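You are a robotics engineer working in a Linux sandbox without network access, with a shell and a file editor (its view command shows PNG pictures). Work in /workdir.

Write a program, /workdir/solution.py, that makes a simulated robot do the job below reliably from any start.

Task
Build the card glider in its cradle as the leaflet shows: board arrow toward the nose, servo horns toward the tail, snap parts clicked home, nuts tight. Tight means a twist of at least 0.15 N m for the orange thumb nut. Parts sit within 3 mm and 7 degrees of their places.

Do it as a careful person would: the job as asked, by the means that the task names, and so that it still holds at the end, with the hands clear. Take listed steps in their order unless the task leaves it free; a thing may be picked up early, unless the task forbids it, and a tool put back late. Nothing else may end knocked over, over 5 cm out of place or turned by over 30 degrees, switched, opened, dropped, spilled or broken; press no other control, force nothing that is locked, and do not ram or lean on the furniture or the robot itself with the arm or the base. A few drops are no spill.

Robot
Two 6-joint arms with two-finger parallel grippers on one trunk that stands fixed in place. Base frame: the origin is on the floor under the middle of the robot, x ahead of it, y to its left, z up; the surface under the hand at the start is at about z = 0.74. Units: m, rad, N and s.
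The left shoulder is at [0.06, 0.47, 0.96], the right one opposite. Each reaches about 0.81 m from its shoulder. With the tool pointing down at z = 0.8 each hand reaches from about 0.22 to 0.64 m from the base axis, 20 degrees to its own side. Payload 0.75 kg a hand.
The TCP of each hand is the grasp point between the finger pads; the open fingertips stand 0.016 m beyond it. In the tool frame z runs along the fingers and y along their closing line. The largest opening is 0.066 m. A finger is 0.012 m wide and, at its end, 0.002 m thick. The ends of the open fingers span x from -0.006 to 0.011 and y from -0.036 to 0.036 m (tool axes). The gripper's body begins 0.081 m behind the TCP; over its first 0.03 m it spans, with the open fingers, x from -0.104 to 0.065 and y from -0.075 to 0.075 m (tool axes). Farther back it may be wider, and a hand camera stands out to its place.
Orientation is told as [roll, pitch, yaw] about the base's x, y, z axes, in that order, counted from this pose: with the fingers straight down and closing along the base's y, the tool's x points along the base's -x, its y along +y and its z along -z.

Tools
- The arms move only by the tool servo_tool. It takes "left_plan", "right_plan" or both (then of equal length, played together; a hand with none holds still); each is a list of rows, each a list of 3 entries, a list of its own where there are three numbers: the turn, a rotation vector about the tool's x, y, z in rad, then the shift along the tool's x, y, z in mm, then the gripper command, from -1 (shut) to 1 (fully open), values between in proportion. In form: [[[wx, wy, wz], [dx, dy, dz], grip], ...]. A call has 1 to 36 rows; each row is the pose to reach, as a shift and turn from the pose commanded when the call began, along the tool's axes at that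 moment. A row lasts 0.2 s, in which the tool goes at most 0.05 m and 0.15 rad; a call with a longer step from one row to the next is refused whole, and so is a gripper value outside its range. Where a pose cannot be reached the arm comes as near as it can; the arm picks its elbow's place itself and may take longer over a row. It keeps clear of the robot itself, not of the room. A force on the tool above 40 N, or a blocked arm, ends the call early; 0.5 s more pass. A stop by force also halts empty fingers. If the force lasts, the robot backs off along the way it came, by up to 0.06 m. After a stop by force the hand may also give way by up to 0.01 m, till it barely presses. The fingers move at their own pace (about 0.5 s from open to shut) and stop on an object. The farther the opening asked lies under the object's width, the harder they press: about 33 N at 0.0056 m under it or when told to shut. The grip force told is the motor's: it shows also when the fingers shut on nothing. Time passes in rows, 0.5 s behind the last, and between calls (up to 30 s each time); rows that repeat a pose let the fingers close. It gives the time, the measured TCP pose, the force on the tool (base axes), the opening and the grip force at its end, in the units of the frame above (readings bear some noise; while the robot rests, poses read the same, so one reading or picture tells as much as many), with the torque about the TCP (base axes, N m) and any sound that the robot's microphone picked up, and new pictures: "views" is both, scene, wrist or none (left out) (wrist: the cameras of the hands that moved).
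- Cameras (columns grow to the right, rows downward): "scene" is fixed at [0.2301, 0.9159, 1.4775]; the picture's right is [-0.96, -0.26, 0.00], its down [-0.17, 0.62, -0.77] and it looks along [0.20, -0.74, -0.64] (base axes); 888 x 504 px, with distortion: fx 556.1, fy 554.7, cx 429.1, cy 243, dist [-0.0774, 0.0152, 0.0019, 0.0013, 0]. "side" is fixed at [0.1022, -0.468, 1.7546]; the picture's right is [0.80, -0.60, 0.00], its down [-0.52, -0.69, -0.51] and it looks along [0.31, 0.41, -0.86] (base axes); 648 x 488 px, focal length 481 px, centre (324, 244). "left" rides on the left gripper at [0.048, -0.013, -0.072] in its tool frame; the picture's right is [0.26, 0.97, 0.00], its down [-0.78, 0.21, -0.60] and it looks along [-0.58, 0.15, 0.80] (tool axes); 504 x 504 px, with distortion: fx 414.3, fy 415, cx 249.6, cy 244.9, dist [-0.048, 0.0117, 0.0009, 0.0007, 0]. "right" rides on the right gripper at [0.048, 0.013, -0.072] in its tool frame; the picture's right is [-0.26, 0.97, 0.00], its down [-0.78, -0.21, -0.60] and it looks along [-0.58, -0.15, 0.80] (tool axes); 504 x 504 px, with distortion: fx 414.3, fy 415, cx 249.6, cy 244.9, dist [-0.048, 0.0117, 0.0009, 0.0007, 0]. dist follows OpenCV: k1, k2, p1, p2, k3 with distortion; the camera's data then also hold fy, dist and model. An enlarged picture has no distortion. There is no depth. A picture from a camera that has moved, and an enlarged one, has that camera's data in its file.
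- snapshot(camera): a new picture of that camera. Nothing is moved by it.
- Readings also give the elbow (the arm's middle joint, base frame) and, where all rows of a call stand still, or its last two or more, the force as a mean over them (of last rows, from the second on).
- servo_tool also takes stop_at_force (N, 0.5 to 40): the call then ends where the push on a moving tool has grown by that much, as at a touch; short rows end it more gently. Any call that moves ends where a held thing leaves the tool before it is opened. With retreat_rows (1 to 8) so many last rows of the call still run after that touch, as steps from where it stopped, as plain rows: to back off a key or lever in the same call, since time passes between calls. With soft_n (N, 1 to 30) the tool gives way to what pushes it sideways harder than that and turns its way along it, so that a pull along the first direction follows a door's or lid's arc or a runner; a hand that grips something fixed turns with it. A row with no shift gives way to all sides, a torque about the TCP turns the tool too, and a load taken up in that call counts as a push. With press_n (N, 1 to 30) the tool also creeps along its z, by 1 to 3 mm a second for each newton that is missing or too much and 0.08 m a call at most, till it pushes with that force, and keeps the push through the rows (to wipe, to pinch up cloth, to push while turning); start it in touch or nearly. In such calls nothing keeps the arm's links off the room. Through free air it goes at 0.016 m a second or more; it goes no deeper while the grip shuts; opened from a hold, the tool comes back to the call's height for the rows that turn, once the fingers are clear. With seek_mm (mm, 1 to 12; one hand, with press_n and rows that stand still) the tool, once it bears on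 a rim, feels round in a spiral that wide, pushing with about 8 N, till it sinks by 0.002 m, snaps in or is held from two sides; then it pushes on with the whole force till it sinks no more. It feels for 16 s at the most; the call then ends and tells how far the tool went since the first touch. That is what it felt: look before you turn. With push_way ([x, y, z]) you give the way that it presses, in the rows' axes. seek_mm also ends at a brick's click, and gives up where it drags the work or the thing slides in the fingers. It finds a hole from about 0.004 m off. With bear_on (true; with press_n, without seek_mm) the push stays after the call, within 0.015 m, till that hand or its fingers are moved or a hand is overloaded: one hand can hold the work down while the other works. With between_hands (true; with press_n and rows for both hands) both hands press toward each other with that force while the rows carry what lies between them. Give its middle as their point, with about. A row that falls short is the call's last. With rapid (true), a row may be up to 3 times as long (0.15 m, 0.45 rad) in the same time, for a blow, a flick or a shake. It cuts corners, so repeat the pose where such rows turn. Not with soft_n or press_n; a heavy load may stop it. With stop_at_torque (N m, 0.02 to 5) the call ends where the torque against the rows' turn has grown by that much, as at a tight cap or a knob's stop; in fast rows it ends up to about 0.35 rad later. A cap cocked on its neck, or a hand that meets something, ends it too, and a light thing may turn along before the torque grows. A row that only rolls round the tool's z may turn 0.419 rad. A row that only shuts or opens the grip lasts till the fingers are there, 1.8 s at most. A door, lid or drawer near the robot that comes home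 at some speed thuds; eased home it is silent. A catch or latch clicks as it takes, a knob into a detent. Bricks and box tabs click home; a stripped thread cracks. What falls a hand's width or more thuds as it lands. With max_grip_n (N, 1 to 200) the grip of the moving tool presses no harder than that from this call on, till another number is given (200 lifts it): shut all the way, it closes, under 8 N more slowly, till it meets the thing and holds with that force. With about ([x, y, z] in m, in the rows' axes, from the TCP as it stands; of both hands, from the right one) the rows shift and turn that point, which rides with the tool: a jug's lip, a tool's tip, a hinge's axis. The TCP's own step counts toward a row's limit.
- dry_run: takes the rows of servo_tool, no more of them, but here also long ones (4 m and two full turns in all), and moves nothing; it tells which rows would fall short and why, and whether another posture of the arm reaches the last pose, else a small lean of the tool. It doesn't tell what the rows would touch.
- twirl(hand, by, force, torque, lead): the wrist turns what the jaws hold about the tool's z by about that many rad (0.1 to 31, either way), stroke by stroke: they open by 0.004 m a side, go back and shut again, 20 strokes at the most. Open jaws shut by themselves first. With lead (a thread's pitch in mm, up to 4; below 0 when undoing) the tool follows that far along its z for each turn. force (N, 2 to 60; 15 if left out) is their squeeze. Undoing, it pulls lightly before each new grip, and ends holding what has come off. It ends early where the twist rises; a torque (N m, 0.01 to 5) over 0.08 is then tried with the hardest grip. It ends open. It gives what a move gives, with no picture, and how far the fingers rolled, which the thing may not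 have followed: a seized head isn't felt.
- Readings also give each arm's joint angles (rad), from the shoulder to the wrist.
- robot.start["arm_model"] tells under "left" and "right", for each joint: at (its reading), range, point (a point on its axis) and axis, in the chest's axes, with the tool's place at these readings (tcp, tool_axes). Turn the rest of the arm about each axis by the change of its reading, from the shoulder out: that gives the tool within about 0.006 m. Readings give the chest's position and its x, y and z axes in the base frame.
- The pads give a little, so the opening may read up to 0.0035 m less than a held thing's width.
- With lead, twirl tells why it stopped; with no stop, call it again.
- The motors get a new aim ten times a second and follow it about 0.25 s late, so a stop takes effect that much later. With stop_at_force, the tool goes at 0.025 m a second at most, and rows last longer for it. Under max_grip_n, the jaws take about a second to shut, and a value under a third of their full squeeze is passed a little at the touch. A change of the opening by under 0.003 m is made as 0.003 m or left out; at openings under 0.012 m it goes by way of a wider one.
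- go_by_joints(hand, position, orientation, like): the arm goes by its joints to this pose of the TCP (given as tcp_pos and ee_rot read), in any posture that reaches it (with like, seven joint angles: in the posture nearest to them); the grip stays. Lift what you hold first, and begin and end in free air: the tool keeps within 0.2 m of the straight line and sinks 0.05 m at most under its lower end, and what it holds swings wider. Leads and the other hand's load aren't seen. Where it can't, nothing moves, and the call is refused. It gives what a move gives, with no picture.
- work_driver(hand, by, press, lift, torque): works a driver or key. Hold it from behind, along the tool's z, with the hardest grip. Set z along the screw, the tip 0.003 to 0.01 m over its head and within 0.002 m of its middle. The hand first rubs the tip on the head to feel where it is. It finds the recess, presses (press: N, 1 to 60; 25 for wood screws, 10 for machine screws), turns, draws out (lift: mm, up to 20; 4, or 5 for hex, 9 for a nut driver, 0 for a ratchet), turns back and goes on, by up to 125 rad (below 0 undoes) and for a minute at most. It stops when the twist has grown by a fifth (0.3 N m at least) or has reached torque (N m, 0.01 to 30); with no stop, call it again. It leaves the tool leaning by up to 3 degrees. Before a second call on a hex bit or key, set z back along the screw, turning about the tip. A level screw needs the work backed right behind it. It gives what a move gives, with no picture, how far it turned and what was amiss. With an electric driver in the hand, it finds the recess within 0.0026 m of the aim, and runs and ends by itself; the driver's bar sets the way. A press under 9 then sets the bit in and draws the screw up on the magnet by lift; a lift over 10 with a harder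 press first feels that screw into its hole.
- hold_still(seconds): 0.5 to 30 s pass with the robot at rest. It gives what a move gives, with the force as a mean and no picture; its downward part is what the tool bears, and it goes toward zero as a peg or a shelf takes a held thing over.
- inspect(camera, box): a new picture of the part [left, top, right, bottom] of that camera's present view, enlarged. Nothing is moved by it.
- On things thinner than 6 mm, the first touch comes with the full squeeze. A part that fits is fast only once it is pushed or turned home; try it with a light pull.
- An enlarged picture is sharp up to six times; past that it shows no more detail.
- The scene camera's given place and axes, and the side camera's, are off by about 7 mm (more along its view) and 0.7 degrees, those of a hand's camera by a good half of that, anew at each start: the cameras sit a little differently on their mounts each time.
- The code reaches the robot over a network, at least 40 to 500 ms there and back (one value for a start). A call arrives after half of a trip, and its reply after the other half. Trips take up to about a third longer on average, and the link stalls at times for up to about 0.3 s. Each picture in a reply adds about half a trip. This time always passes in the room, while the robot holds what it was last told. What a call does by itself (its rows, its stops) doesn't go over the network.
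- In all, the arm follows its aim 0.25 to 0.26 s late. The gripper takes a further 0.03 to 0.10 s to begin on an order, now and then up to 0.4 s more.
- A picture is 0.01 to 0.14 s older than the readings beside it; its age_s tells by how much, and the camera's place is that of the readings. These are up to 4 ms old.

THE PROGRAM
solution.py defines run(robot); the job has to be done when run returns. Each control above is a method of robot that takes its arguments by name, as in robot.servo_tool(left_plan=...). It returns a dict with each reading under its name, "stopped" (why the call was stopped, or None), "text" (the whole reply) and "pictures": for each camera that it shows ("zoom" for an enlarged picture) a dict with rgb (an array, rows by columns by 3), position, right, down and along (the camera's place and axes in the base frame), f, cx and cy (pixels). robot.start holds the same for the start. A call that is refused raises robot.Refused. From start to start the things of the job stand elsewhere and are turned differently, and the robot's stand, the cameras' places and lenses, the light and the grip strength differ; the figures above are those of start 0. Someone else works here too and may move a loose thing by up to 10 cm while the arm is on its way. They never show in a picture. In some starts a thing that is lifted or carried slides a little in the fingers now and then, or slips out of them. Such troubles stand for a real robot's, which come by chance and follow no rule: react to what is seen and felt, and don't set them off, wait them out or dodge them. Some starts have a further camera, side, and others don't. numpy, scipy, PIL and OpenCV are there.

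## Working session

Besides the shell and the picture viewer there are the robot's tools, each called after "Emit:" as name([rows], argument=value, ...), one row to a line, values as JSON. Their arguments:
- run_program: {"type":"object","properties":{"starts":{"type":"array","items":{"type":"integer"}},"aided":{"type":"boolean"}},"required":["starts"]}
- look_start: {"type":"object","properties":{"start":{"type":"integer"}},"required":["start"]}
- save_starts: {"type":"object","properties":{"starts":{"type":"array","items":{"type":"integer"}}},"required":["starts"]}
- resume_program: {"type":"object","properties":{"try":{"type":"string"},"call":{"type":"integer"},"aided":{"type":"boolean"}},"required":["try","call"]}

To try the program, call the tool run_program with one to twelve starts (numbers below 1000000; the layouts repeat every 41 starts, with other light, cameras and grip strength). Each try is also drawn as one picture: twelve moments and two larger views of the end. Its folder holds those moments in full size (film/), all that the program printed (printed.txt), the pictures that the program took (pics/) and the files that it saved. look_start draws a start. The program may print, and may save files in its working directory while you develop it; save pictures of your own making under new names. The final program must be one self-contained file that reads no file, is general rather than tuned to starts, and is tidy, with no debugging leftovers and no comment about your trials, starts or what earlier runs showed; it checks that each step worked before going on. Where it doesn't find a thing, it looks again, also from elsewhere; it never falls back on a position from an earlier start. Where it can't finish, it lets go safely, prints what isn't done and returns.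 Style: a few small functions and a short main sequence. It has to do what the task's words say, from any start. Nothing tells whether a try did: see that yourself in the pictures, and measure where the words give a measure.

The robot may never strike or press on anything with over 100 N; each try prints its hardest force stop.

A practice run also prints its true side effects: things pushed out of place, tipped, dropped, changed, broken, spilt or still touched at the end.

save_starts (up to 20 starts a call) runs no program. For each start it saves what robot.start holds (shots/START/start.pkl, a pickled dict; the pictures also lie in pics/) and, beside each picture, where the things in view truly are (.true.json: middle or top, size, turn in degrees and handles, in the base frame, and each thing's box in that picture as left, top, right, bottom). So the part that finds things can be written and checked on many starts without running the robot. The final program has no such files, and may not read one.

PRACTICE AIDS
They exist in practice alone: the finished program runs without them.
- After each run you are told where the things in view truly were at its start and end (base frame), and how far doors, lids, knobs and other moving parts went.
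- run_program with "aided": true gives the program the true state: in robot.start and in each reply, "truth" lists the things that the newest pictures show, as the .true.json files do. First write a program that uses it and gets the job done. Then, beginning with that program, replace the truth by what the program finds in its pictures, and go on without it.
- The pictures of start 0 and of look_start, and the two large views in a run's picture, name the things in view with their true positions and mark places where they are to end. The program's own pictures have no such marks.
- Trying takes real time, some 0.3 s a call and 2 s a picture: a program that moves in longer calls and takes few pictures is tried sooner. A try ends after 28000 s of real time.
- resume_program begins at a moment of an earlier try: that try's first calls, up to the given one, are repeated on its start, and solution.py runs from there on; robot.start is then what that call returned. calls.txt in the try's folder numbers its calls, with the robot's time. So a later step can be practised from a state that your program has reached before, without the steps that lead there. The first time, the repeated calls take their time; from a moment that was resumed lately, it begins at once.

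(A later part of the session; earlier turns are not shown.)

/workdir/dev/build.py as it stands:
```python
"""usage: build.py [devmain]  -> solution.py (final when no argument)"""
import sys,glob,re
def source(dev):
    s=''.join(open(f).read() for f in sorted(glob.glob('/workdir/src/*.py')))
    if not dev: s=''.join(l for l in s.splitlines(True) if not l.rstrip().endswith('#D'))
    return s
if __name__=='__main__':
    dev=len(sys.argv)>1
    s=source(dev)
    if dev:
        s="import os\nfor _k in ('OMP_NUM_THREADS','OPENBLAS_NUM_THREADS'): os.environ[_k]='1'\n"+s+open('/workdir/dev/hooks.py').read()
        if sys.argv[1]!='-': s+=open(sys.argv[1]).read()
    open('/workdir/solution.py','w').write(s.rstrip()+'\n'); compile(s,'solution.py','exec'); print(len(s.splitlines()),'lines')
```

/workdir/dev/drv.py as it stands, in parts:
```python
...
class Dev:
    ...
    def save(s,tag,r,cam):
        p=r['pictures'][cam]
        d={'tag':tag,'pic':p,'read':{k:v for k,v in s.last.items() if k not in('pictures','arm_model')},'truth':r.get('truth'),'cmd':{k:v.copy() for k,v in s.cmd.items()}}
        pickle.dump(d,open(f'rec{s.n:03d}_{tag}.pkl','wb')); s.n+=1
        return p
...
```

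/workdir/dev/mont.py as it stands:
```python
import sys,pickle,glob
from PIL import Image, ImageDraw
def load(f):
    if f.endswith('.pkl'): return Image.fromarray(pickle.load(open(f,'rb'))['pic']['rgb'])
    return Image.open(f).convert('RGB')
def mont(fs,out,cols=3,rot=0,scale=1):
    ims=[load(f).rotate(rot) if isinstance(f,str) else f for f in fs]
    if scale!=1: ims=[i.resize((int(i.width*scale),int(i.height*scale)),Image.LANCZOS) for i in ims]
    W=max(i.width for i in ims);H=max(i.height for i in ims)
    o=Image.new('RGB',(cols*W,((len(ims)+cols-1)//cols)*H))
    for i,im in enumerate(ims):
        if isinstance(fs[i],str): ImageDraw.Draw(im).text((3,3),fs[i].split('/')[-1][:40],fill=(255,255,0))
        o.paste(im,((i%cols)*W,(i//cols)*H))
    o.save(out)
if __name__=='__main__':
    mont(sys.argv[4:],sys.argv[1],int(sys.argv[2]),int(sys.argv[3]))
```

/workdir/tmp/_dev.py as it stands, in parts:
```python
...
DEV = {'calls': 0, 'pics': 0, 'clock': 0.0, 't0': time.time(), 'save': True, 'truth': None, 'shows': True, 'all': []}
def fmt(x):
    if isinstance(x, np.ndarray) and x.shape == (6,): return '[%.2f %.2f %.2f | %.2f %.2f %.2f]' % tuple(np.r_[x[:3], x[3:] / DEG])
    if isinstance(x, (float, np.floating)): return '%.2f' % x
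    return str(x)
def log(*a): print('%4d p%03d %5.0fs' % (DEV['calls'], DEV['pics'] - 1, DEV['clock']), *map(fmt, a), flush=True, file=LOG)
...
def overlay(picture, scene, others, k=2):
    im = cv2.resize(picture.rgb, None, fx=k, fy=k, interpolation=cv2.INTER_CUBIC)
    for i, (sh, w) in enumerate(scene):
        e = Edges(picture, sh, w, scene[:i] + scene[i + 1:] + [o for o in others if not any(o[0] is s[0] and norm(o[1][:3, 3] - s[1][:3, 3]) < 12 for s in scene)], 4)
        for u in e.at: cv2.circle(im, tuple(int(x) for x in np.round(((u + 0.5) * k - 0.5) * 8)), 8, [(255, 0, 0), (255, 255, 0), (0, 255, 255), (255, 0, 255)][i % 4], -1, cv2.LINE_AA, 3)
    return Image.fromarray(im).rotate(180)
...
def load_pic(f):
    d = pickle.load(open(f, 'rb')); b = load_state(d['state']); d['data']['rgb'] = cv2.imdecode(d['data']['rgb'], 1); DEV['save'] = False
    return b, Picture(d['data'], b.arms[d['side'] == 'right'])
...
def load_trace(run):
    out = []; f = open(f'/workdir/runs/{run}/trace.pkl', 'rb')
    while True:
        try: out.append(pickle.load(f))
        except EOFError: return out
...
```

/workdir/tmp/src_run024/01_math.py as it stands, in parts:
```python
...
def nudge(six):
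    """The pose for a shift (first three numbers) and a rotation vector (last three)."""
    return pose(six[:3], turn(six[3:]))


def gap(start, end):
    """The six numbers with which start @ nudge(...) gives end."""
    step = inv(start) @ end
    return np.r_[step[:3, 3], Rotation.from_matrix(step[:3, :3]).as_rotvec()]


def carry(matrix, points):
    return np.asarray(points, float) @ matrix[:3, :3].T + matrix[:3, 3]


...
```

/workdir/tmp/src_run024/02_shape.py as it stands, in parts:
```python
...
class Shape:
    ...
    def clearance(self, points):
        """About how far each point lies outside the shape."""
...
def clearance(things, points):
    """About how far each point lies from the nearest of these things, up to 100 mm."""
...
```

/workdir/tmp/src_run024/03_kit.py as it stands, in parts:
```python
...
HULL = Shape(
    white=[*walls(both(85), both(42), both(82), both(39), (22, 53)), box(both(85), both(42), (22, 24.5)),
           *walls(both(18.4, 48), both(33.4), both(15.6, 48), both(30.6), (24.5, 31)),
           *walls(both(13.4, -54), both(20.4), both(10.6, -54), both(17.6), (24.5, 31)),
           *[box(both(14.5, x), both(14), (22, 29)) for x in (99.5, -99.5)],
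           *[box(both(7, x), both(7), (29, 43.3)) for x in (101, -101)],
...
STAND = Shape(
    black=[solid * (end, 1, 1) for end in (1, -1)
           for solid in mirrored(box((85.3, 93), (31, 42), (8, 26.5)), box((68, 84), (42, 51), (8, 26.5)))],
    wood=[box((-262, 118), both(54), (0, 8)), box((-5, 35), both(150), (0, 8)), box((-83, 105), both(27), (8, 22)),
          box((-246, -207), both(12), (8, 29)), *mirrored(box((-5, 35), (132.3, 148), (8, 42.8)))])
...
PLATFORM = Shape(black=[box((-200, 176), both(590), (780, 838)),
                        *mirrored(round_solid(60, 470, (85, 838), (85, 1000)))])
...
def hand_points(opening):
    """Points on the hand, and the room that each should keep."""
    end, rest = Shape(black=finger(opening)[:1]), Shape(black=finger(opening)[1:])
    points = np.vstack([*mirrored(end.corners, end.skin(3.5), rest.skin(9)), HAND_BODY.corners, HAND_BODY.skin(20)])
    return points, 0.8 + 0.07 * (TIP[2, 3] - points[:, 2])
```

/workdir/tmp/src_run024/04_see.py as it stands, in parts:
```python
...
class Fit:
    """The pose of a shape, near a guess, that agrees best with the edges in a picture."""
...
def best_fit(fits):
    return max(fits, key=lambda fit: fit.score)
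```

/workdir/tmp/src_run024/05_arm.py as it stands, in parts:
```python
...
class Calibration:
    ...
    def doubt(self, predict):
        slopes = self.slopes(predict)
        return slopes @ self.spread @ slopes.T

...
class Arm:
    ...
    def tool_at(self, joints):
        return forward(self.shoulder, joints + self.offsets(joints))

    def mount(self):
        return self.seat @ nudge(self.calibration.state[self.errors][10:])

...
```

View /workdir/tmp/a.png

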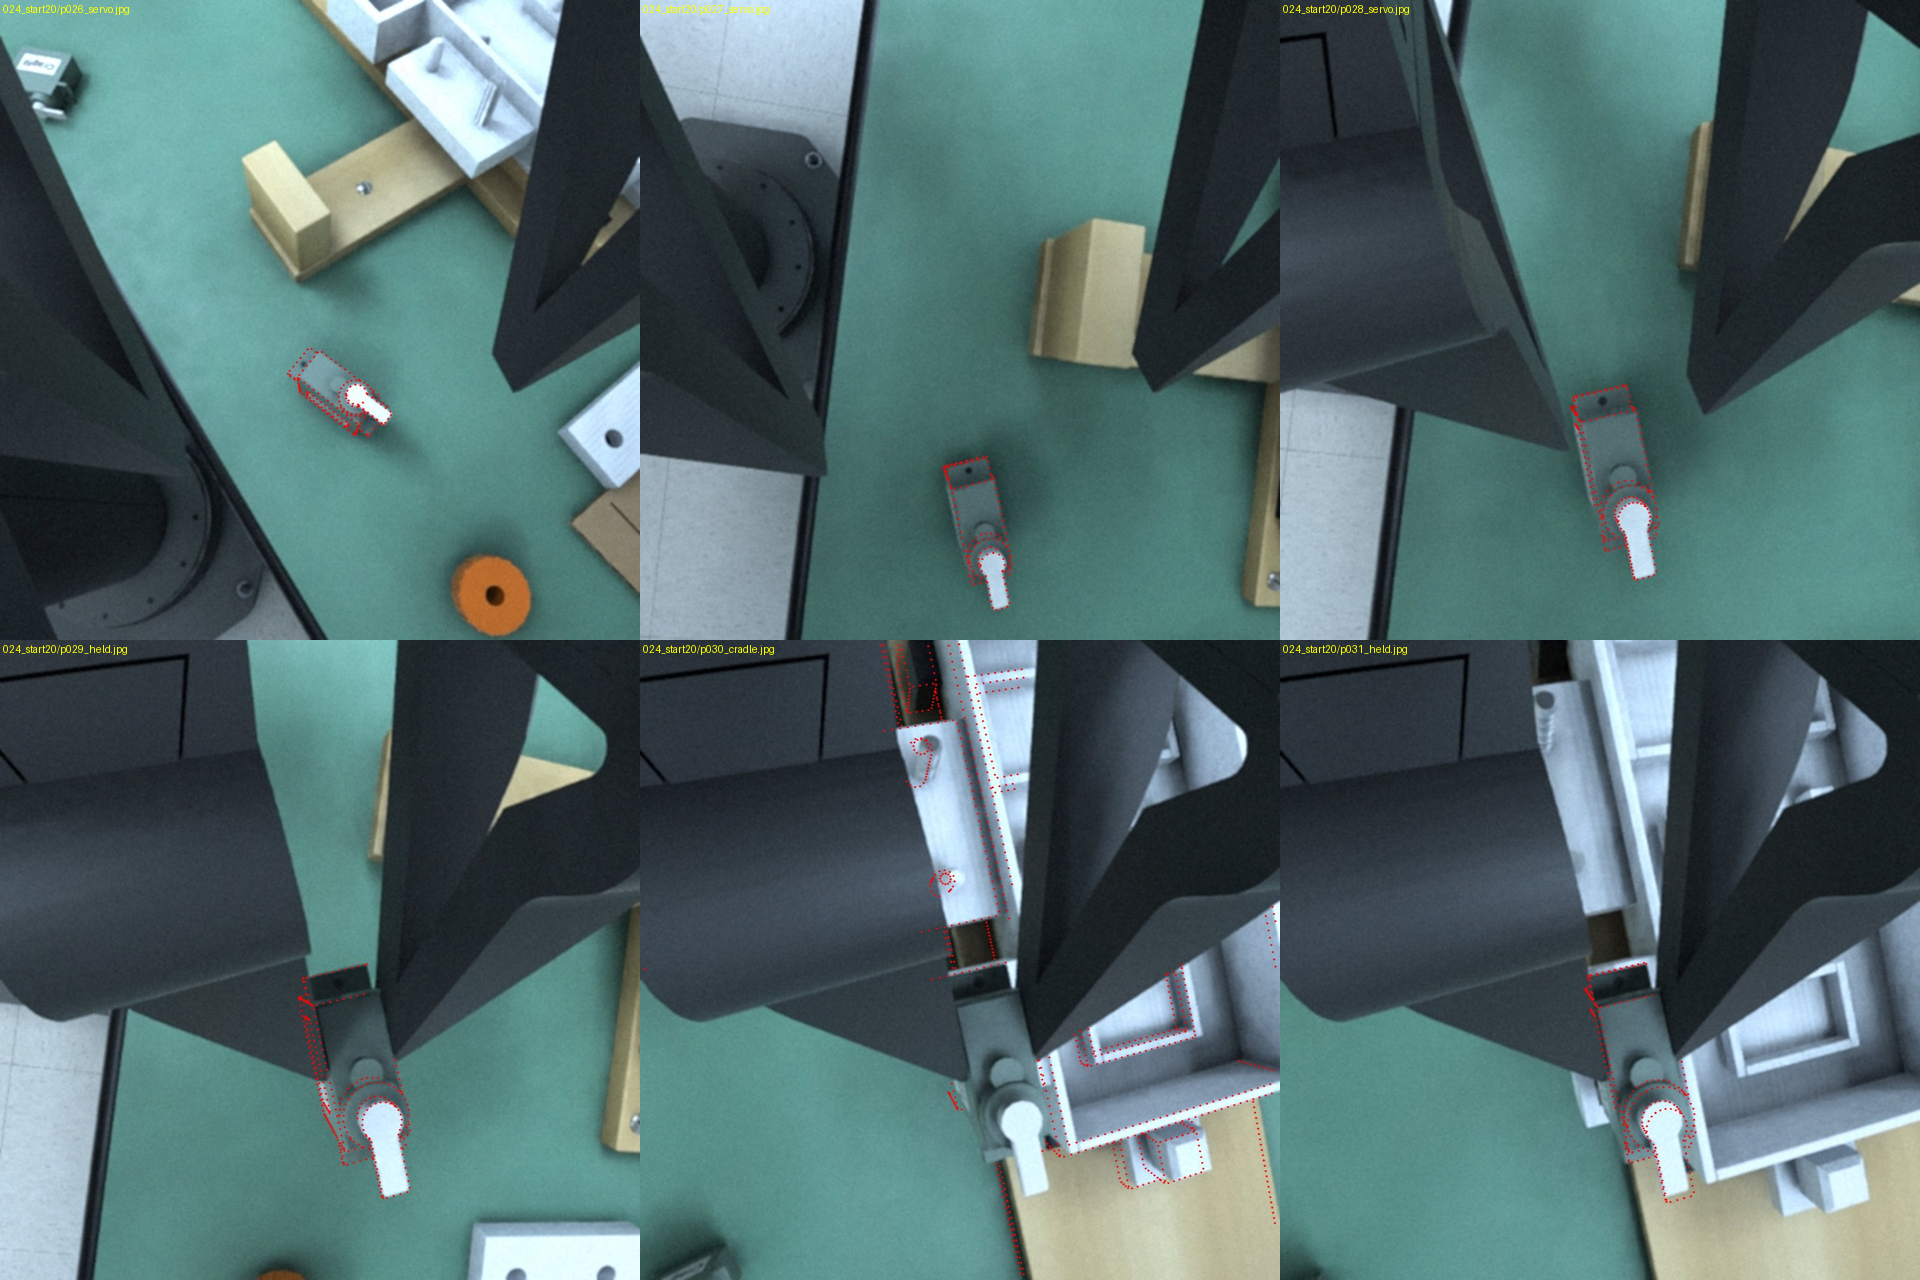

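```bash
cd /workdir && cat > tmp/t29.py <<'E'
from env import *
b,p=load_pic('/workdir/runs/024_start20/rec/p028.pkl'); arm=p.arm
tr=[t for t in load_trace('024_start20') if 74<=t['call']<=83]
for t in tr:
    tool=arm.tool_at(t['joints']); pts,mg=hand_points(27); P=carry(tool,pts)
    out=[]
    for name,th in [('stand',[(STAND,b.cradle)]),('hull',[(HULL,b.cradle)]),('plat',[(PLATFORM,np.eye(4))])]+[(q.kind,[(q.shape,q.where)]) for q in b.loose]:
        c=clearance(th,P); i=c.argmin()
        if c[i]<25: out.append('%s %.1f at %s'%(name,c[i],pts[i].round()))
    print(t['call'],np.round(t['F'],1),np.round(t['T'],2),'table %.1f'%(P[:,2].min()-740),pts[P[:,2].argmin()].round(),out)
print(tool.round(2), arm.joints)
ims=[]
for n in (27,28,29,31):
    b,p=load_pic(f'/workdir/runs/024_start20/rec/p{n:03d}.pkl')
    f=Fit(p,p.fingers,p.tool,doubt(3,1),[],(30,12,6)); print(n,f.score,fmt(gap(p.tool,f.where)))
    overlay(p,[(p.fingers,p.tool)],[]).save(f'/workdir/tmp/ov/f{n}.jpg')
E
timeout 100 dev/py tmp/t29.py; dev/m 2 700 tmp/ov/f28.jpg tmp/ov/f29.jpg; grep -h "stopped in row 1" runs/024_start20/log.txt
```

```text
74 [0.1 2.3 4.6] [-0.29  0.11 -0.22] table 30.4 [-1. 15. 16.] ['stand 6.4 at [-12. -29. -15.]', 'plat 19.0 at [ -25.   76. -112.]', 'servo 6.9 at [-1. 14. 16.]']
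75 [ 0.4  9.4 10.8] [ 0.3  -0.11 -0.09] table 22.9 [-1. 15. 16.] ['stand 3.9 at [-15. -32. -22.]', 'plat 13.9 at [ -25.   76. -112.]', 'servo 6.4 at [-1. 14. 16.]']
76 [-4.3 -5.6 14.7] [ 0.89 -0.18  0.1 ] table 22.8 [-1. 15. 16.] ['stand 3.7 at [-15. -32. -22.]', 'plat 13.8 at [ -25.   76. -112.]', 'servo 6.0 at [-1. 14. 16.]']
77 [-3.5 -0.4 19.4] [ 0.73 -0.2   0.  ] table 22.7 [-1. 15. 16.] ['stand 3.6 at [-15. -32. -22.]', 'plat 14.1 at [ -25.   76. -112.]', 'servo 5.7 at [-1. 14. 16.]']
78 [-5.4 -6.6 21.7] [ 0.97 -0.37  0.14] table 22.8 [-1. 15. 16.] ['stand 3.6 at [-15. -32. -22.]', 'plat 14.1 at [ -25.   76. -112.]', 'servo 5.4 at [-1. 14. 16.]']
79 [-8.1 -9.1 24.7] [ 1.27 -0.49  0.24] table 22.8 [-1. 15. 16.] ['stand 3.6 at [-15. -32. -22.]', 'plat 14.2 at [ -25.   76. -112.]', 'servo 5.3 at [-1. 14. 16.]']
80 [ -8.6 -12.5  29.3] [ 1.4  -0.45  0.19] table 23.0 [-1. 15. 16.] ['stand 3.6 at [-15. -32. -22.]', 'plat 14.4 at [ -25.   76. -112.]', 'servo 5.3 at [-1. 14. 16.]']
81 [-8.  -7.8 33.4] [ 1.35 -0.43  0.15] table 23.0 [-1. 15. 16.] ['stand 3.6 at [-15. -32. -22.]', 'plat 14.5 at [ -25.   76. -112.]', 'servo 5.2 at [-1. 14. 16.]']
83 [-0.1 -2.5  1.8] [0.28 0.09 0.07] table 18.7 [-1. 15. 16.] ['stand 2.3 at [-17. -28. -29.]', 'plat 17.1 at [ -25.   76. -112.]', 'servo 4.5 at [ 9. 14. 16.]']
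[[   0.25   -0.94    0.22  295.45]
 [  -0.74   -0.33   -0.58 -110.89]
 [   0.62   -0.02   -0.78  772.36]
 [   0.      0.      0.      1.  ]] [ 1.23  0.87  1.26 -0.48  1.55 -0.58]
27 0.59907174 [-0.12 0.20 -0.72 | 0.35 0.36 0.31]
28 0.61344683 [-1.71 -2.60 4.47 | -0.15 0.13 -1.03]
29 0.47201753 [-0.43 -2.04 1.21 | 0.06 0.07 -0.62]
31 0.51097214 [0.94 -1.39 -2.21 | 0.31 0.15 -0.06]
  82 p028   226s    >> servo_tool stopped in row 1 (right hand): the force on the tool passed its limit at 40 N (the readings are from after the stop); the commanded pose is now the measured one 
```

View /workdir/tmp/a.png

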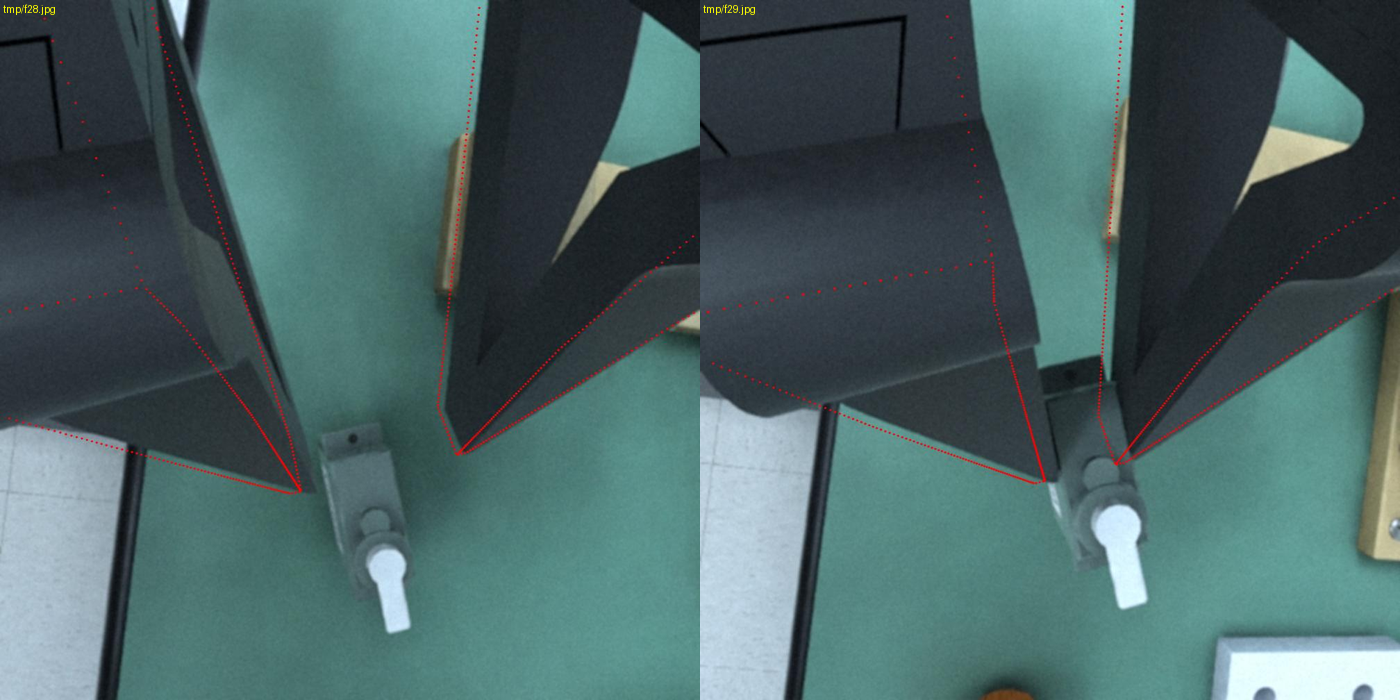

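```bash
cd /workdir && cat > tmp/t30.py <<'E'
from env import *
run=sys.argv[1]
for n in map(int,sys.argv[2].split(',')):
    b,p=load_pic(f'/workdir/runs/{run}/rec/p{n:03d}.pkl')
    f=Fit(p,p.fingers,p.tool,doubt(2,0.4),[],(30,12,6)); print(n,p.arm.side,'%.1f'%p.arm.opening,'%.2f'%f.score,f.count,fmt(gap(p.tool,f.where)),'mount',fmt(b.calibration.state[p.arm.errors][10:]))
    overlay(p,[(p.fingers,p.tool)],[]).save(f'/workdir/tmp/ov/f{n}.jpg')
E
timeout 100 dev/py tmp/t30.py 024_start20 11,12,14,16,18,26,27,28,29,30,31,32; dev/m 3 640 tmp/ov/f{11,27,32}.jpg; grep -h "fingers [lr]" runs/024_start*/log.txt | cut -c18-
```

```text
11 right 66.1 0.60 370 [1.44 -2.34 -0.25 | 0.45 0.38 1.19] mount [0.00 0.00 0.00 | 0.00 0.00 0.00]
12 right 66.1 0.68 370 [0.09 -0.05 -0.25 | 0.25 0.21 0.27] mount [1.29 0.15 0.65 | -0.20 0.89 -0.49]
14 right 66.1 0.66 370 [-0.07 0.03 -0.70 | 0.29 0.51 0.24] mount [1.53 1.06 0.22 | 0.10 0.82 -0.56]
16 right 66.1 0.62 370 [-0.07 0.18 -0.64 | 0.28 0.32 0.30] mount [1.64 0.77 0.21 | -0.05 0.82 -0.56]
18 right 66.1 0.53 368 [-0.08 0.17 -0.59 | 0.27 0.36 0.29] mount [1.64 0.77 0.21 | -0.05 0.82 -0.56]
26 right 66.1 0.54 370 [0.08 0.01 -0.50 | 0.11 0.38 -0.14] mount [1.64 0.77 0.21 | -0.05 0.82 -0.56]
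27 right 66.1 0.60 370 [-0.13 0.20 -0.71 | 0.32 0.35 0.30] mount [1.71 0.82 0.18 | -0.08 0.80 -0.57]
28 right 27.0 0.58 510 [-0.77 -1.83 1.88 | 0.20 0.21 -0.21] mount [1.71 0.82 0.18 | -0.08 0.80 -0.57]
29 right 12.2 0.47 500 [-0.45 -2.04 1.24 | 0.06 0.08 -0.61] mount [1.71 0.82 0.18 | -0.08 0.80 -0.57]
30 right 12.1 0.51 498 [0.88 -1.43 -2.06 | 0.27 0.16 -0.14] mount [1.71 0.82 0.18 | -0.08 0.80 -0.57]
31 right 12.1 0.51 498 [0.66 -1.52 -1.50 | 0.27 0.14 -0.14] mount [1.71 0.82 0.18 | -0.08 0.80 -0.57]
32 right 66.1 0.74 385 [-1.97 -2.86 5.24 | -0.14 0.37 -1.17] mount [1.71 0.82 0.18 | -0.08 0.80 -0.57]
fingers left 0.79 368 [1.83 1.31 -0.47 | 0.17 0.92 -0.08]
fingers right 0.69 366 [1.73 -1.04 -1.75 | 0.20 0.02 0.38]
fingers left 0.79 382 [0.99 3.11 3.54 | -0.08 0.24 0.07]
fingers right 0.76 361 [-7.73 -1.38 1.18 | -0.15 0.24 0.11]
fingers left 0.76 364 [2.70 1.67 -3.54 | 0.29 0.06 0.04]
fingers right 0.78 359 [-1.46 -0.08 -2.10 | 0.12 0.21 -0.21]
fingers left 0.74 368 [-3.90 -1.32 6.94 | -0.15 0.10 0.19]
fingers right 0.60 370 [1.44 -2.34 -0.26 | 0.45 0.39 1.19]
fingers left 0.78 382 [2.46 3.70 0.86 | -0.17 0.34 0.20]
fingers right 0.64 354 [0.40 -3.09 -4.71 | 0.22 0.03 0.27]
fingers left 0.74 366 [-4.31 3.51 0.53 | -0.36 -0.15 0.34]
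fingers right 0.68 377 [0.52 -0.19 6.99 | 0.23 0.14 -0.22]
fingers left 0.78 362 [5.41 -0.89 -5.23 | -0.04 0.37 0.54]
fingers right 0.75 370 [-2.35 2.33 5.13 | 0.41 0.26 -0.05]
fingers left 0.79 365 [0.71 -2.24 2.35 | 0.28 0.33 0.29]
fingers right 0.73 344 [-2.73 3.72 -3.47 | 0.09 -0.51 -0.10]
fingers left 0.72 360 [-1.85 -1.74 1.20 | 0.08 0.15 0.64]
fingers right 0.67 348 [7.11 2.80 -7.01 | -0.59 0.85 0.42]
fingers left 0.80 355 [1.47 -1.30 -5.37 | 0.03 0.46 0.29]
fingers right 0.82 354 [-0.11 2.03 0.63 | 0.27 0.20 0.08]
fingers left 0.80 373 [-0.19 2.83 -0.33 | 0.39 0.22 -0.09]
fingers right 0.75 370 [-2.71 0.34 4.64 | -0.13 0.38 -0.49]
fingers left 0.73 369 [4.94 1.00 -3.10 | -0.11 0.29 -0.01]
fingers right 0.77 367 [-4.46 -0.27 3.85 | 0.09 0.06 -0.18]
```

View /workdir/tmp/a.png

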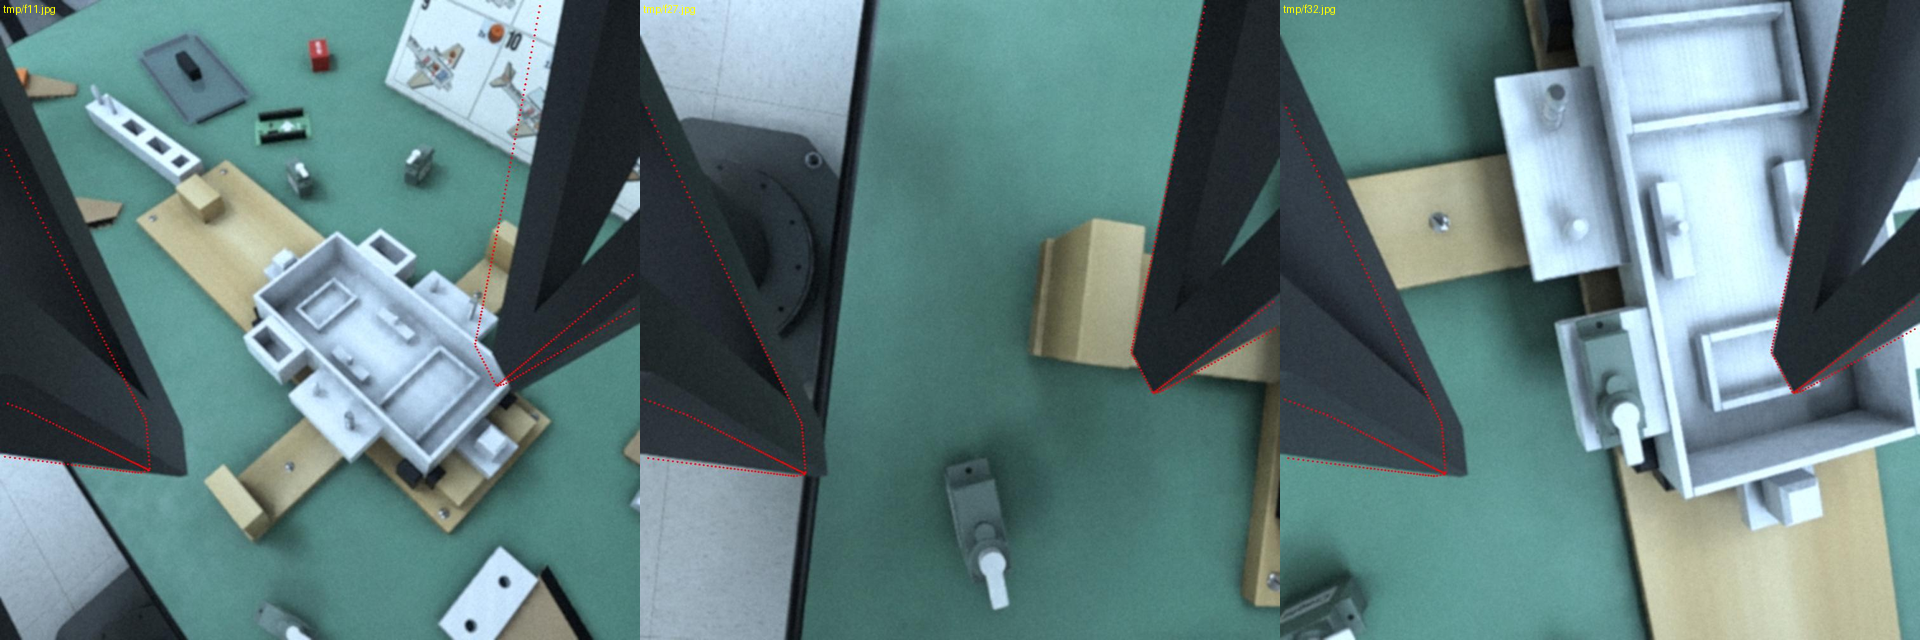

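```bash
cd /workdir && cat > tmp/t31.py <<'E'
from env import *
DEV['save']=False
def cases():
    for f in sorted(glob.glob('/workdir/runs/02[34]_start*/log.txt')):
        for l in open(f):
            if ' fingers left' in l or ' fingers right' in l:
                b,p=load_pic(f[:-7]+'rec/%s.pkl'%l.split()[1]); yield f.split('/')[3],b,p
for name,b,p in cases():
    arm=p.arm; spread=arm.calibration.doubt(lambda: inv(arm.mount())); t=time.time()
    one=Fit(p,p.fingers,p.tool,spread,[],(50,16,6))
    rng=np.random.default_rng(1); fits=[Fit(p,p.fingers,p.tool@nudge(d),spread,[],(50,16,6)) for d in rng.multivariate_normal(np.zeros(6),spread,12)]
    best=best_fit(fits+[one]); near=sum(norm(carry(f.where,(0,0,0))-carry(best.where,(0,0,0)))<1.2 for f in fits)
    other=[f.score for f in fits if norm(carry(f.where,(0,0,0))-carry(best.where,(0,0,0)))>2]
    print(name,arm.side,'one %.2f best %.2f near %d other %.2f'%(one.score,best.score,near,max(other+[0])),fmt(gap(one.where,best.where)),'%.1fs'%(time.time()-t),flush=True)
E
timeout 400 dev/py tmp/t31.py
```

```text
023_start0 left one 0.78 best 0.78 near 12 other 0.00 [0.01 -0.00 -0.02 | 0.00 0.04 -0.00] 2.5s
023_start0 right one 0.69 best 0.69 near 10 other 0.50 [-0.00 0.01 0.02 | 0.02 -0.03 0.01] 1.9s
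023_start1 left one 0.75 best 0.75 near 6 other 0.64 [0.01 0.01 -0.01 | 0.02 0.00 0.02] 1.9s
023_start1 right one 0.81 best 0.81 near 9 other 0.65 [-0.00 -0.01 0.00 | 0.00 -0.03 -0.02] 1.9s
023_start2 left one 0.74 best 0.74 near 7 other 0.68 [-0.00 -0.00 0.00 | 0.00 0.00 -0.00] 2.0s
023_start2 right one 0.82 best 0.82 near 6 other 0.66 [-0.01 0.00 0.02 | -0.01 -0.02 0.01] 1.8s
023_start3 left one 0.79 best 0.79 near 10 other 0.69 [0.00 -0.00 -0.01 | 0.00 0.04 -0.00] 2.0s
023_start3 right one 0.72 best 0.73 near 7 other 0.65 [0.00 -0.00 -0.01 | -0.02 0.01 -0.01] 1.8s
023_start4 left one 0.71 best 0.71 near 9 other 0.61 [0.01 0.00 -0.02 | 0.01 0.05 0.01] 2.0s
023_start4 right one 0.67 best 0.67 near 10 other 0.51 [0.00 -0.00 -0.00 | -0.01 -0.02 -0.01] 2.0s
023_start5 left one 0.80 best 0.80 near 11 other 0.67 [0.01 0.00 -0.03 | 0.02 0.02 0.01] 1.9s
023_start5 right one 0.75 best 0.75 near 11 other 0.57 [0.01 -0.00 -0.02 | -0.01 0.04 -0.01] 1.8s
024_start0 left one 0.79 best 0.79 near 12 other 0.00 [0.01 -0.00 -0.01 | 0.00 0.03 0.00] 1.9s
024_start0 right one 0.69 best 0.69 near 10 other 0.50 [-0.01 0.01 0.02 | 0.02 -0.02 0.01] 1.9s
024_start11 left one 0.79 best 0.79 near 7 other 0.69 [0.00 0.00 -0.00 | 0.01 -0.00 0.01] 2.0s
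024_start11 right one 0.76 best 0.77 near 10 other 0.60 [0.02 -0.00 -0.05 | 0.01 -0.05 -0.00] 2.3s
024_start12 left one 0.76 best 0.76 near 11 other 0.62 [0.01 0.01 -0.01 | 0.01 -0.02 0.02] 1.9s
024_start12 right one 0.78 best 0.78 near 12 other 0.00 [0.00 -0.00 -0.00 | -0.01 0.00 -0.01] 1.8s
024_start20 left one 0.74 best 0.75 near 6 other 0.65 [0.00 -0.00 -0.01 | -0.00 0.05 -0.01] 1.8s
024_start20 right one 0.60 best 0.72 near 5 other 0.61 [-1.86 -3.04 5.95 | -0.34 0.12 -1.39] 1.9s
024_start21 left one 0.78 best 0.78 near 8 other 0.66 [0.00 -0.01 -0.01 | -0.01 0.02 -0.01] 2.1s
024_start21 right one 0.64 best 0.71 near 8 other 0.52 [0.03 -0.14 -0.49 | -0.09 -0.19 -0.40] 2.0s
024_start27 left one 0.74 best 0.74 near 11 other 0.45 [0.01 0.01 -0.01 | 0.02 0.00 0.02] 2.1s
024_start27 right one 0.68 best 0.68 near 6 other 0.57 [-0.01 0.01 0.02 | 0.01 0.01 0.02] 2.1s
024_start30 left one 0.78 best 0.78 near 10 other 0.68 [-0.00 0.00 0.01 | 0.01 0.00 0.01] 2.1s
024_start30 right one 0.75 best 0.75 near 11 other 0.56 [-0.00 -0.01 0.00 | -0.03 -0.01 -0.02] 2.2s
024_start31 left one 0.79 best 0.79 near 10 other 0.70 [0.01 0.00 -0.03 | 0.02 0.06 0.00] 2.1s
024_start31 right one 0.73 best 0.74 near 8 other 0.45 [-0.01 -0.00 0.01 | 0.00 -0.03 0.00] 1.9s
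024_start33 left one 0.72 best 0.72 near 11 other 0.56 [0.00 0.00 -0.01 | 0.01 0.00 0.01] 2.2s
024_start33 right one 0.67 best 0.67 near 10 other 0.38 [0.02 0.01 0.00 | 0.03 -0.07 -0.01] 2.0s
024_start36 left one 0.80 best 0.81 near 12 other 0.00 [-0.00 -0.01 0.01 | -0.01 -0.02 -0.01] 2.1s
024_start36 right one 0.82 best 0.82 near 11 other 0.63 [0.01 -0.01 -0.02 | -0.04 0.04 -0.02] 2.0s
024_start5 left one 0.80 best 0.80 near 11 other 0.68 [0.00 0.00 -0.00 | 0.01 0.00 0.01] 2.0s
024_start5 right one 0.75 best 0.75 near 11 other 0.57 [0.01 0.00 -0.03 | -0.01 0.04 -0.00] 1.9s
024_start8 left one 0.73 best 0.73 near 10 other 0.62 [0.00 0.00 0.00 | 0.01 -0.00 0.01] 1.9s
024_start8 right one 0.77 best 0.77 near 11 other 0.56 [0.00 -0.01 -0.00 | -0.04 -0.04 -0.03] 1.7s
```

```bash
cd /workdir && cat tmp/t23.py; grep -h "closely" runs/024_start*/log.txt | wc -l; for s in 0 5 8 11 12 20 21 27 30 31 33 36; do grep -h "closely" runs/024_start$s/log.txt | sed 's/level.*truth//' | tr -d '[]' | awk -v s=$s '{n=NF; y=$(n-1); t=$n; if (y*y>25||t*t>16) print s,$0}'; done
```

```text
from env import *
import re
DEV['shows']=False
runs=sys.argv[1].split(','); only=sys.argv[2].split(',') if len(sys.argv)>2 else None
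for run in runs:
    lines=open(f'/workdir/runs/{run}/log.txt').read().splitlines()
    for i,l in enumerate(lines):
        if ' leaning ' in l or ' closely ' in l:
            p=l.split()[1]; m=re.search(r'(?:again|closely) ([a-z ]+?) \d',l if 'closely' in l else lines[i-1]); kind=m.group(1)
            if only and kind not in only: continue
            b,pic=load_pic(f'/workdir/runs/{run}/rec/{p}.pkl')
            part=min((q for q in b.loose if q.kind==kind),key=lambda q: norm(pic.pixels(q.middle)-(250,170)))
            t=time.time(); print(run,end=' '); f=sight_closely(b,pic,part); 
            if time.time()-t>6: print('   slow %.1f'%(time.time()-t))
92
5  162 p048   434s closely servo 0.00  -257.  -297.  -739.5   47.     0. 
8  116 p035   280s closely nut 0.67  -1.63 -3.14  2.68  5.5   1.38
12  157 p043   392s closely boom 0.87   17.07  -6.03 -16.49  -0.44 176.35
12  164 p046   420s closely boom 0.85   17.17  -5.75 -14.56  -0.44 174.1 
12  176 p049   453s closely boom 0.86   15.25  -6.92 -20.94  -0.61 178.01
12  197 p053   522s closely boom 0.89   12.3   -6.28   1.3  101.34   0.04
20  175 p040   427s closely boom 0.74   -2.02   6.37  -1.42 179.78   0.67
20  465 p066  1001s closely boom 0.86   -1.06   3.17 -17.77  -0.05 179.33
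20  474 p069  1051s closely boom 0.88    2.75   3.95 -20.52  -0.02 170.28
20  499 p073  1128s closely boom 0.86  -3.78  6.66 -1.48 94.44  0.02
20  681 p098  1504s closely servo 0.56  -1.74  4.62 -1.17 -0.23  7.3 
33   90 p028   240s closely nut 0.59  -2.24  0.36  3.24  8.5   0.81
33  110 p033   288s closely nut 0.59  -2.38  0.75  3.22  8.01  0.78
```

```bash
cd /workdir && for s in 8 31 33; do echo "== $s"; grep -E "twist|stroke| nut [0-9]|HEIGHT nut|FINAL nut" runs/024_start$s/log.txt | cut -c1-170 | awk '{a[NR]=$0} END{for(i=1;i<=NR;i++) if(i<=9||i>NR-12||a[i]~/stroke/) print a[i]; print NR}'; done
```

```text
== 8
 116 p035   280s closely nut 0.67 level [0.66 0.66 0.67 0.67] lean [0.64 0.64 0.61 0.6 ] [-0.85 -1.66 2.16 | -0.04 -0.45 -0.04] up [ 0.02 -0.02  1.  ] truth [-1.63 -3.14 
 118 p036   288s again nut 0.79 [1.12 -0.44 1.12 | 0.64 1.08 -1.56]
 120 p037   291s again nut 0.79 [-0.41 -0.10 -0.73 | -0.02 0.34 -1.48]
 125 p038   298s held nut 0.91 153 [0.21 -0.10 0.09 | 0.28 0.16 0.07]
 127 p039   303s held nut 0.80 147 [-0.14 0.02 -0.13 | 0.04 0.05 0.05]
 129 p040   308s held nut 0.82 147 [0.02 -0.01 -0.03 | 0.09 0.01 0.06]
 139 p040   325s HEIGHT nut 6.81
 143 p041   330s FINAL nut 0.83 0.83 [-0.53 0.19 0.13 | 0.19 -0.00 0.13] [-0.55 0.22 0.18 | 0.29 -0.00 0.31]
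 146 p042   342s nut 0.78 [-0.04 0.29 7.33 | 0.03 -0.17 0.01]
 150 p042   350s stroke left 27 lean 0.19 [0.35 0.21 -1.30 | 0.19 -0.01 0.11]
 170 p042   396s stroke left 27 lean 0.02 [-0.56 0.08 -1.00 | -0.02 -0.01 -0.07]
 192 p042   455s stroke left 27 lean 0.14 [0.76 -0.04 -0.99 | -0.06 -0.12 -0.30]
 214 p042   512s stroke left 27 lean 0.06 [0.26 0.48 -0.40 | 0.02 -0.06 -0.13]
 227 p042   547s stroke left 27 lean 0.07 [-0.17 -0.11 -0.21 | -0.00 0.07 0.05]
 255 p042   612s stroke left 27 lean 0.14 [-0.46 0.06 -0.30 | -0.14 -0.03 -0.19]
 270 p042   650s stroke left 27 lean 0.06 [-1.34 0.39 0.40 | 0.01 -0.06 0.21]
 297 p042   716s stroke left 27 lean 0.30 [-0.27 -0.17 -0.91 | -0.30 -0.01 -0.08]
 320 p042   769s stroke left 27 lean 0.27 [0.18 1.02 -0.79 | 0.25 -0.10 0.16]
 323 p042   776s    twist 0.24 roll -88 miss [ 0.87 -1.23  1.27] [ 0.16 -4.7 ] w 22.90 [-2.9, 2.3, 0.4] [-0.28, -0.02, 0.27]
 324 p042   778s    twist 0.19 roll -86 miss [ 1.04 -1.02  1.22] [-0.06 -4.1 ] w 22.90 [11.5, -15.3, 0.1] [0.21, 0.39, 0.19]
 325 p042   779s    twist 0.16 roll -83 miss [ 0.87 -0.27  1.43] [ 0.11 -5.18] w 22.90 [-3.1, 5.4, 0.9] [-0.33, -0.08, 0.19]
 326 p042   780s    twist 0.03 roll -81 miss [ 0.66 -1.11  1.43] [-0.69 -3.63] w 22.30 [9.2, -11.1, 1.8] [0.18, 0.14, 0.02]
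 327 p042   782s    twist 0.05 roll -78 miss [ 0.15 -1.19  1.53] [-0.73 -3.87] w 22.00 [-3.9, 5.3, -0.1] [-0.22, -0.16, 0.04]
 328 p042   783s    twist 0.05 roll -76 miss [-0.11 -1.3   1.59] [-0.59 -4.36] w 21.70 [-6.7, 7.4, -0.5] [-0.19, -0.26, 0.03]
 329 p042   784s    twist 0.11 roll -74 miss [-0.41 -1.39  1.49] [-0.68 -3.86] w 21.40 [3.0, -5.3, 0.6] [0.09, 0.2, 0.14]
 330 p042   786s    twist 0.18 roll -72 miss [-0.29 -1.3   1.41] [-1.95 -1.1 ] w 21.40 [2.4, -4.6, 0.8] [0.23, 0.36, 0.18]
 331 p042   787s    twist 0.18 roll -69 miss [-0.2  -0.9   1.39] [-2.19 -0.57] w 21.40 [-8.5, 9.3, -0.4] [-0.19, -0.21, 0.19]
 332 p042   788s    twist 0.24 roll -68 miss [ 0.21 -1.    1.3 ] [-0.83 -2.9 ] w 21.40 [8.9, -11.9, 1.8] [0.32, 0.39, 0.21]
 333 p042   790s    twist 0.30 roll -66 miss [-0.1  -0.98  1.49] [-0.54 -4.13] w 21.40 [-5.9, 6.2, -0.4] [-0.22, -0.23, 0.29]
 338 p043   799s nut 0.75 [-0.06 0.39 1.30 | 0.08 -0.02 0.06]
81
== 31
 138 p039   327s closely nut 0.68 level [0.67 0.67 0.68 0.68] lean [0.61 0.64 0.64 0.64] [-2.00 0.70 1.95 | -0.14 0.36 -1.31] up [0. 0. 1.] truth [ 0.13  2.57  3.15 -0.51
 140 p040   333s again nut 0.81 [0.47 0.51 2.29 | 0.00 -0.01 -0.03]
 142 p041   336s again nut 0.77 [-0.32 -0.06 0.47 | -0.04 0.06 2.43]
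 149 p042   346s held nut 0.67 121 [0.59 -0.09 -1.17 | 0.25 0.18 0.01]
 152 p043   354s held nut 0.49 121 [0.26 -0.00 -0.28 | 0.16 -0.09 0.03]
 154 p044   358s held nut 0.51 121 [0.06 -0.02 -0.08 | 0.05 0.05 -0.00]
 158 p044   366s HEIGHT nut 8.10
 162 p045   371s FINAL nut 0.72 0.73 [-0.20 0.16 0.47 | -0.18 -0.45 -0.00] [-0.20 0.22 0.93 | -0.11 -0.79 -1.42]
 165 p046   380s nut 0.80 [0.47 0.29 7.19 | -0.07 -0.04 -0.04]
 179 p046   401s stroke right 17 lean 7.52 [2.72 2.14 7.12 | 0.50 -0.25 0.28]
 196 p046   441s stroke right 17 lean 6.65 [-0.03 0.71 2.12 | 0.03 0.50 -0.09]
 208 p046   469s stroke right 15 lean 7.04 [0.30 0.31 1.32 | -0.16 -0.18 0.18]
 219 p046   493s stroke right 17 lean 7.05 [1.08 0.77 0.78 | 0.11 0.03 0.12]
 230 p046   520s stroke right 17 lean 6.80 [0.54 0.21 0.92 | -0.26 0.04 -0.07]
 242 p046   547s stroke right 15 lean 6.74 [-0.15 -0.19 -1.77 | -0.26 0.12 -0.09]
 252 p046   571s stroke right 17 lean 6.64 [0.12 -0.37 -1.15 | -0.24 0.27 -0.05]
 267 p046   602s stroke right 17 lean 6.81 [0.72 0.77 1.78 | -0.04 0.22 -0.02]
 284 p046   636s stroke right 17 lean 7.15 [0.49 1.93 3.44 | -0.04 -0.23 0.27]
 298 p046   666s stroke right 17 lean 7.15 [1.80 0.75 1.56 | 0.09 -0.12 -0.06]
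 311 p046   695s stroke right 17 lean 7.21 [1.60 1.56 2.87 | 0.13 -0.17 0.06]
 323 p046   722s stroke right 17 lean 6.93 [0.65 0.97 1.08 | 0.04 0.12 0.08]
 335 p046   750s stroke right 17 lean 7.04 [0.77 1.55 1.56 | 0.02 -0.04 0.18]
 349 p046   780s stroke right 17 lean 7.16 [0.80 1.38 1.49 | 0.18 -0.05 0.12]
 361 p046   807s stroke right 17 lean 6.75 [0.41 0.47 1.97 | -0.08 0.27 -0.13]
 374 p046   835s stroke right 17 lean 6.64 [0.12 -0.17 -0.55 | -0.28 0.23 0.17]
 388 p046   866s stroke right 17 lean 6.88 [1.03 1.00 0.41 | 0.13 0.28 -0.01]
 400 p046   893s stroke right 17 lean 6.80 [-0.17 0.55 1.35 | -0.13 0.15 -0.05]
 411 p046   920s stroke right 17 lean 7.03 [1.06 1.06 3.86 | 0.02 -0.03 -0.04]
 431 p046   959s stroke right 17 lean 6.80 [-0.16 0.54 0.35 | -0.13 0.15 -0.06]
 443 p046   987s stroke right 17 lean 6.52 [-0.13 0.13 0.65 | -0.31 0.37 -0.02]
 446 p046   994s    twist 0.08 roll -55 miss [-0.23  0.24  1.4 ] [-1.33 -2.26] w 23.00 [10.8, 8.6, 1.6] [-0.12, 0.41, 0.11]
 447 p046   995s    twist 0.14 roll -53 miss [-0.05  0.24  2.05] [ 0.51 -8.01] w 22.80 [-17.7, -14.9, 0.5] [0.22, -0.26, 0.11]
 448 p046   996s    twist 0.13 roll -50 miss [0.06 0.1  2.05] [-0.44 -6.18] w 22.60 [-0.1, 0.2, -0.1] [0.07, 0.04, 0.12]
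 449 p046   997s    twist 0.08 roll -48 miss [ 0.05 -0.13  2.08] [ 0.32 -7.82] w 22.40 [3.1, 2.5, 1.2] [-0.15, 0.21, 0.08]
 450 p046   998s    twist -0.05 roll -45 miss [0.23 0.16 0.91] [-3.38  3.87] w 22.00 [19.8, 16.5, 3.5] [-0.14, 0.46, -0.03]
 451 p046  1000s    twist 0.00 roll -42 miss [-0.45 -0.11  2.59] [-1.66 -5.83] w 21.60 [-10.8, -9.5, 0.5] [0.33, -0.27, 0.0]
 452 p046  1001s    twist 0.09 roll -41 miss [0.31 0.47 2.33] [-0.83 -6.16] w 21.40 [11.0, 8.7, 2.2] [-0.15, 0.36, 0.12]
 453 p046  1002s    twist 0.22 roll -39 miss [0.1  0.11 2.43] [-1.05 -6.27] w 21.40 [-0.3, -1.6, 0.9] [-0.23, 0.12, 0.2]
 454 p046  1004s    twist 0.25 roll -37 miss [0.09 0.06 2.44] [-0.19 -8.07] w 21.20 [-1.7, -3.4, 0.0] [0.08, 0.06, 0.25]
 455 p046  1005s    twist 0.29 roll -35 miss [0.2  0.03 2.37] [ 0.51 -9.15] w 21.20 [-2.8, -2.9, -0.2] [0.08, 0.01, 0.25]
 456 p046  1006s    twist 0.31 roll -32 miss [ 0.2  -0.13  2.36] [ 0.57 -9.33] w 21.20 [-3.9, -4.2, 0.4] [0.16, -0.02, 0.31]
 460 p047  1013s nut 0.76 [0.50 0.31 1.22 | 0.00 -0.11 -0.01]
106
== 33
  90 p028   240s closely nut 0.59 level [0.57 0.57 0.57 0.57] lean [0.59 0.59 0.59 0.59] [-2.53 -0.98 3.48 | -1.36 0.06 -0.77] up [-0.01 -0.01  1.  ] truth [-2.24  0.36  
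  90 p028   240s again nut 0.57 [-1.53 -0.49 2.27 | -0.22 -0.16 3.77]
  92 p029   248s again nut 0.71 [0.68 -0.38 2.96 | 0.01 -0.04 1.08]
  94 p030   251s again nut 0.76 [0.04 -0.12 -1.01 | 0.35 0.11 0.50]
 102 p031   264s held nut 0.72 133 [0.46 0.15 -0.50 | -0.19 -0.30 0.02]
 110 p033   288s closely nut 0.59 level [0.58 0.58 0.58 0.58] lean [0.59 0.59 0.59 0.59] [-1.95 0.67 2.36 | -1.18 -0.13 0.25] up [ 0.   -0.01  1.  ] truth [-2.38  0.75  3
 110 p033   288s again nut 0.36 [-3.76 4.04 3.76 | 1.25 0.46 2.58]
 112 p034   314s again nut 0.70 [0.31 -1.50 3.34 | 0.09 -0.14 2.54]
 114 p035   317s again nut 0.73 [0.09 0.41 -1.03 | 0.11 0.26 -0.90]
 142 p040   375s stroke left 27 lean 0.10 [-0.46 0.04 -0.28 | -0.04 -0.09 -0.08]
 164 p040   435s stroke left 27 lean 0.25 [0.84 -0.70 1.29 | -0.24 -0.05 -0.08]
 180 p040   475s stroke left 27 lean 0.21 [1.25 -0.29 1.10 | -0.16 -0.14 0.15]
 195 p040   514s stroke left 27 lean 0.20 [0.12 0.21 -0.10 | -0.20 -0.01 0.03]
 214 p040   558s stroke left 27 lean 0.15 [0.45 -0.67 -0.29 | -0.08 -0.13 -0.08]
 229 p040   597s stroke left 27 lean 0.14 [0.12 0.33 0.80 | -0.12 0.07 -0.08]
 251 p040   656s stroke left 27 lean 0.58 [0.42 -0.82 1.62 | -0.27 -0.51 0.19]
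 268 p040   697s stroke left 27 lean 0.47 [0.71 -1.21 1.91 | -0.19 -0.43 0.20]
 284 p040   737s stroke left 27 lean 0.37 [0.23 -1.42 1.28 | -0.37 -0.02 0.21]
 289 p040   753s    twist 0.01 roll 90 miss [ 1.01  0.71 -0.2 ] [-1.55  3.69] w 21.70 [11.8, -12.7, -0.7] [0.41, 0.16, -0.03]
 300 p040   777s stroke left 27 lean 0.08 [-0.78 0.17 -1.68 | 0.08 0.03 0.15]
 301 p040   782s    twist -0.04 roll -91 miss [-0.04 -0.13  0.24] [-2.35  3.76] w 39.50 [-5.5, 5.4, -2.9] [-0.15, -0.32, -0.06]
 303 p040   787s    twist 0.02 roll -29 miss [-0.57  0.04  1.19] [-3.19  2.11] w 21.70 [-7.6, 8.4, 0.6] [-0.23, -0.35, 0.03]
 304 p040   790s    twist 0.07 roll 34 miss [1.06 0.71 0.69] [-3.37  4.19] w 21.70 [10.8, -10.9, 0.0] [0.19, 0.42, 0.08]
 305 p040   793s    twist 0.24 roll 89 miss [1.17 1.07 0.44] [-3.84  6.  ] w 21.70 [6.7, -6.3, 0.2] [-0.06, 0.15, 0.22]
 316 p040   817s stroke left 27 lean 0.15 [0.14 -0.28 0.21 | -0.12 -0.09 -0.02]
 318 p040   823s    twist -0.07 roll -91 miss [-0.48  0.92  0.45] [-1.1   0.62] w 39.90 [4.3, -3.1, 0.0] [0.2, -0.01, -0.05]
 320 p040   826s    twist 0.26 roll -90 miss [0.03 0.43 0.89] [-1.89  0.59] w 21.70 [9.3, -10.0, -1.5] [0.08, 0.23, 0.26]
 321 p040   827s    twist 0.29 roll -88 miss [0.25 0.22 0.4 ] [-2.86  4.19] w 21.70 [-5.6, 4.9, 0.2] [-0.46, -0.13, 0.31]
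 322 p040   828s    twist 0.30 roll -86 miss [0.3  0.14 0.41] [-2.94  4.29] w 21.70 [9.8, -10.1, -0.8] [-0.02, 0.35, 0.31]
 327 p041   839s nut 0.73 [-0.37 -0.17 1.42 | -0.10 0.10 0.03]
79
```

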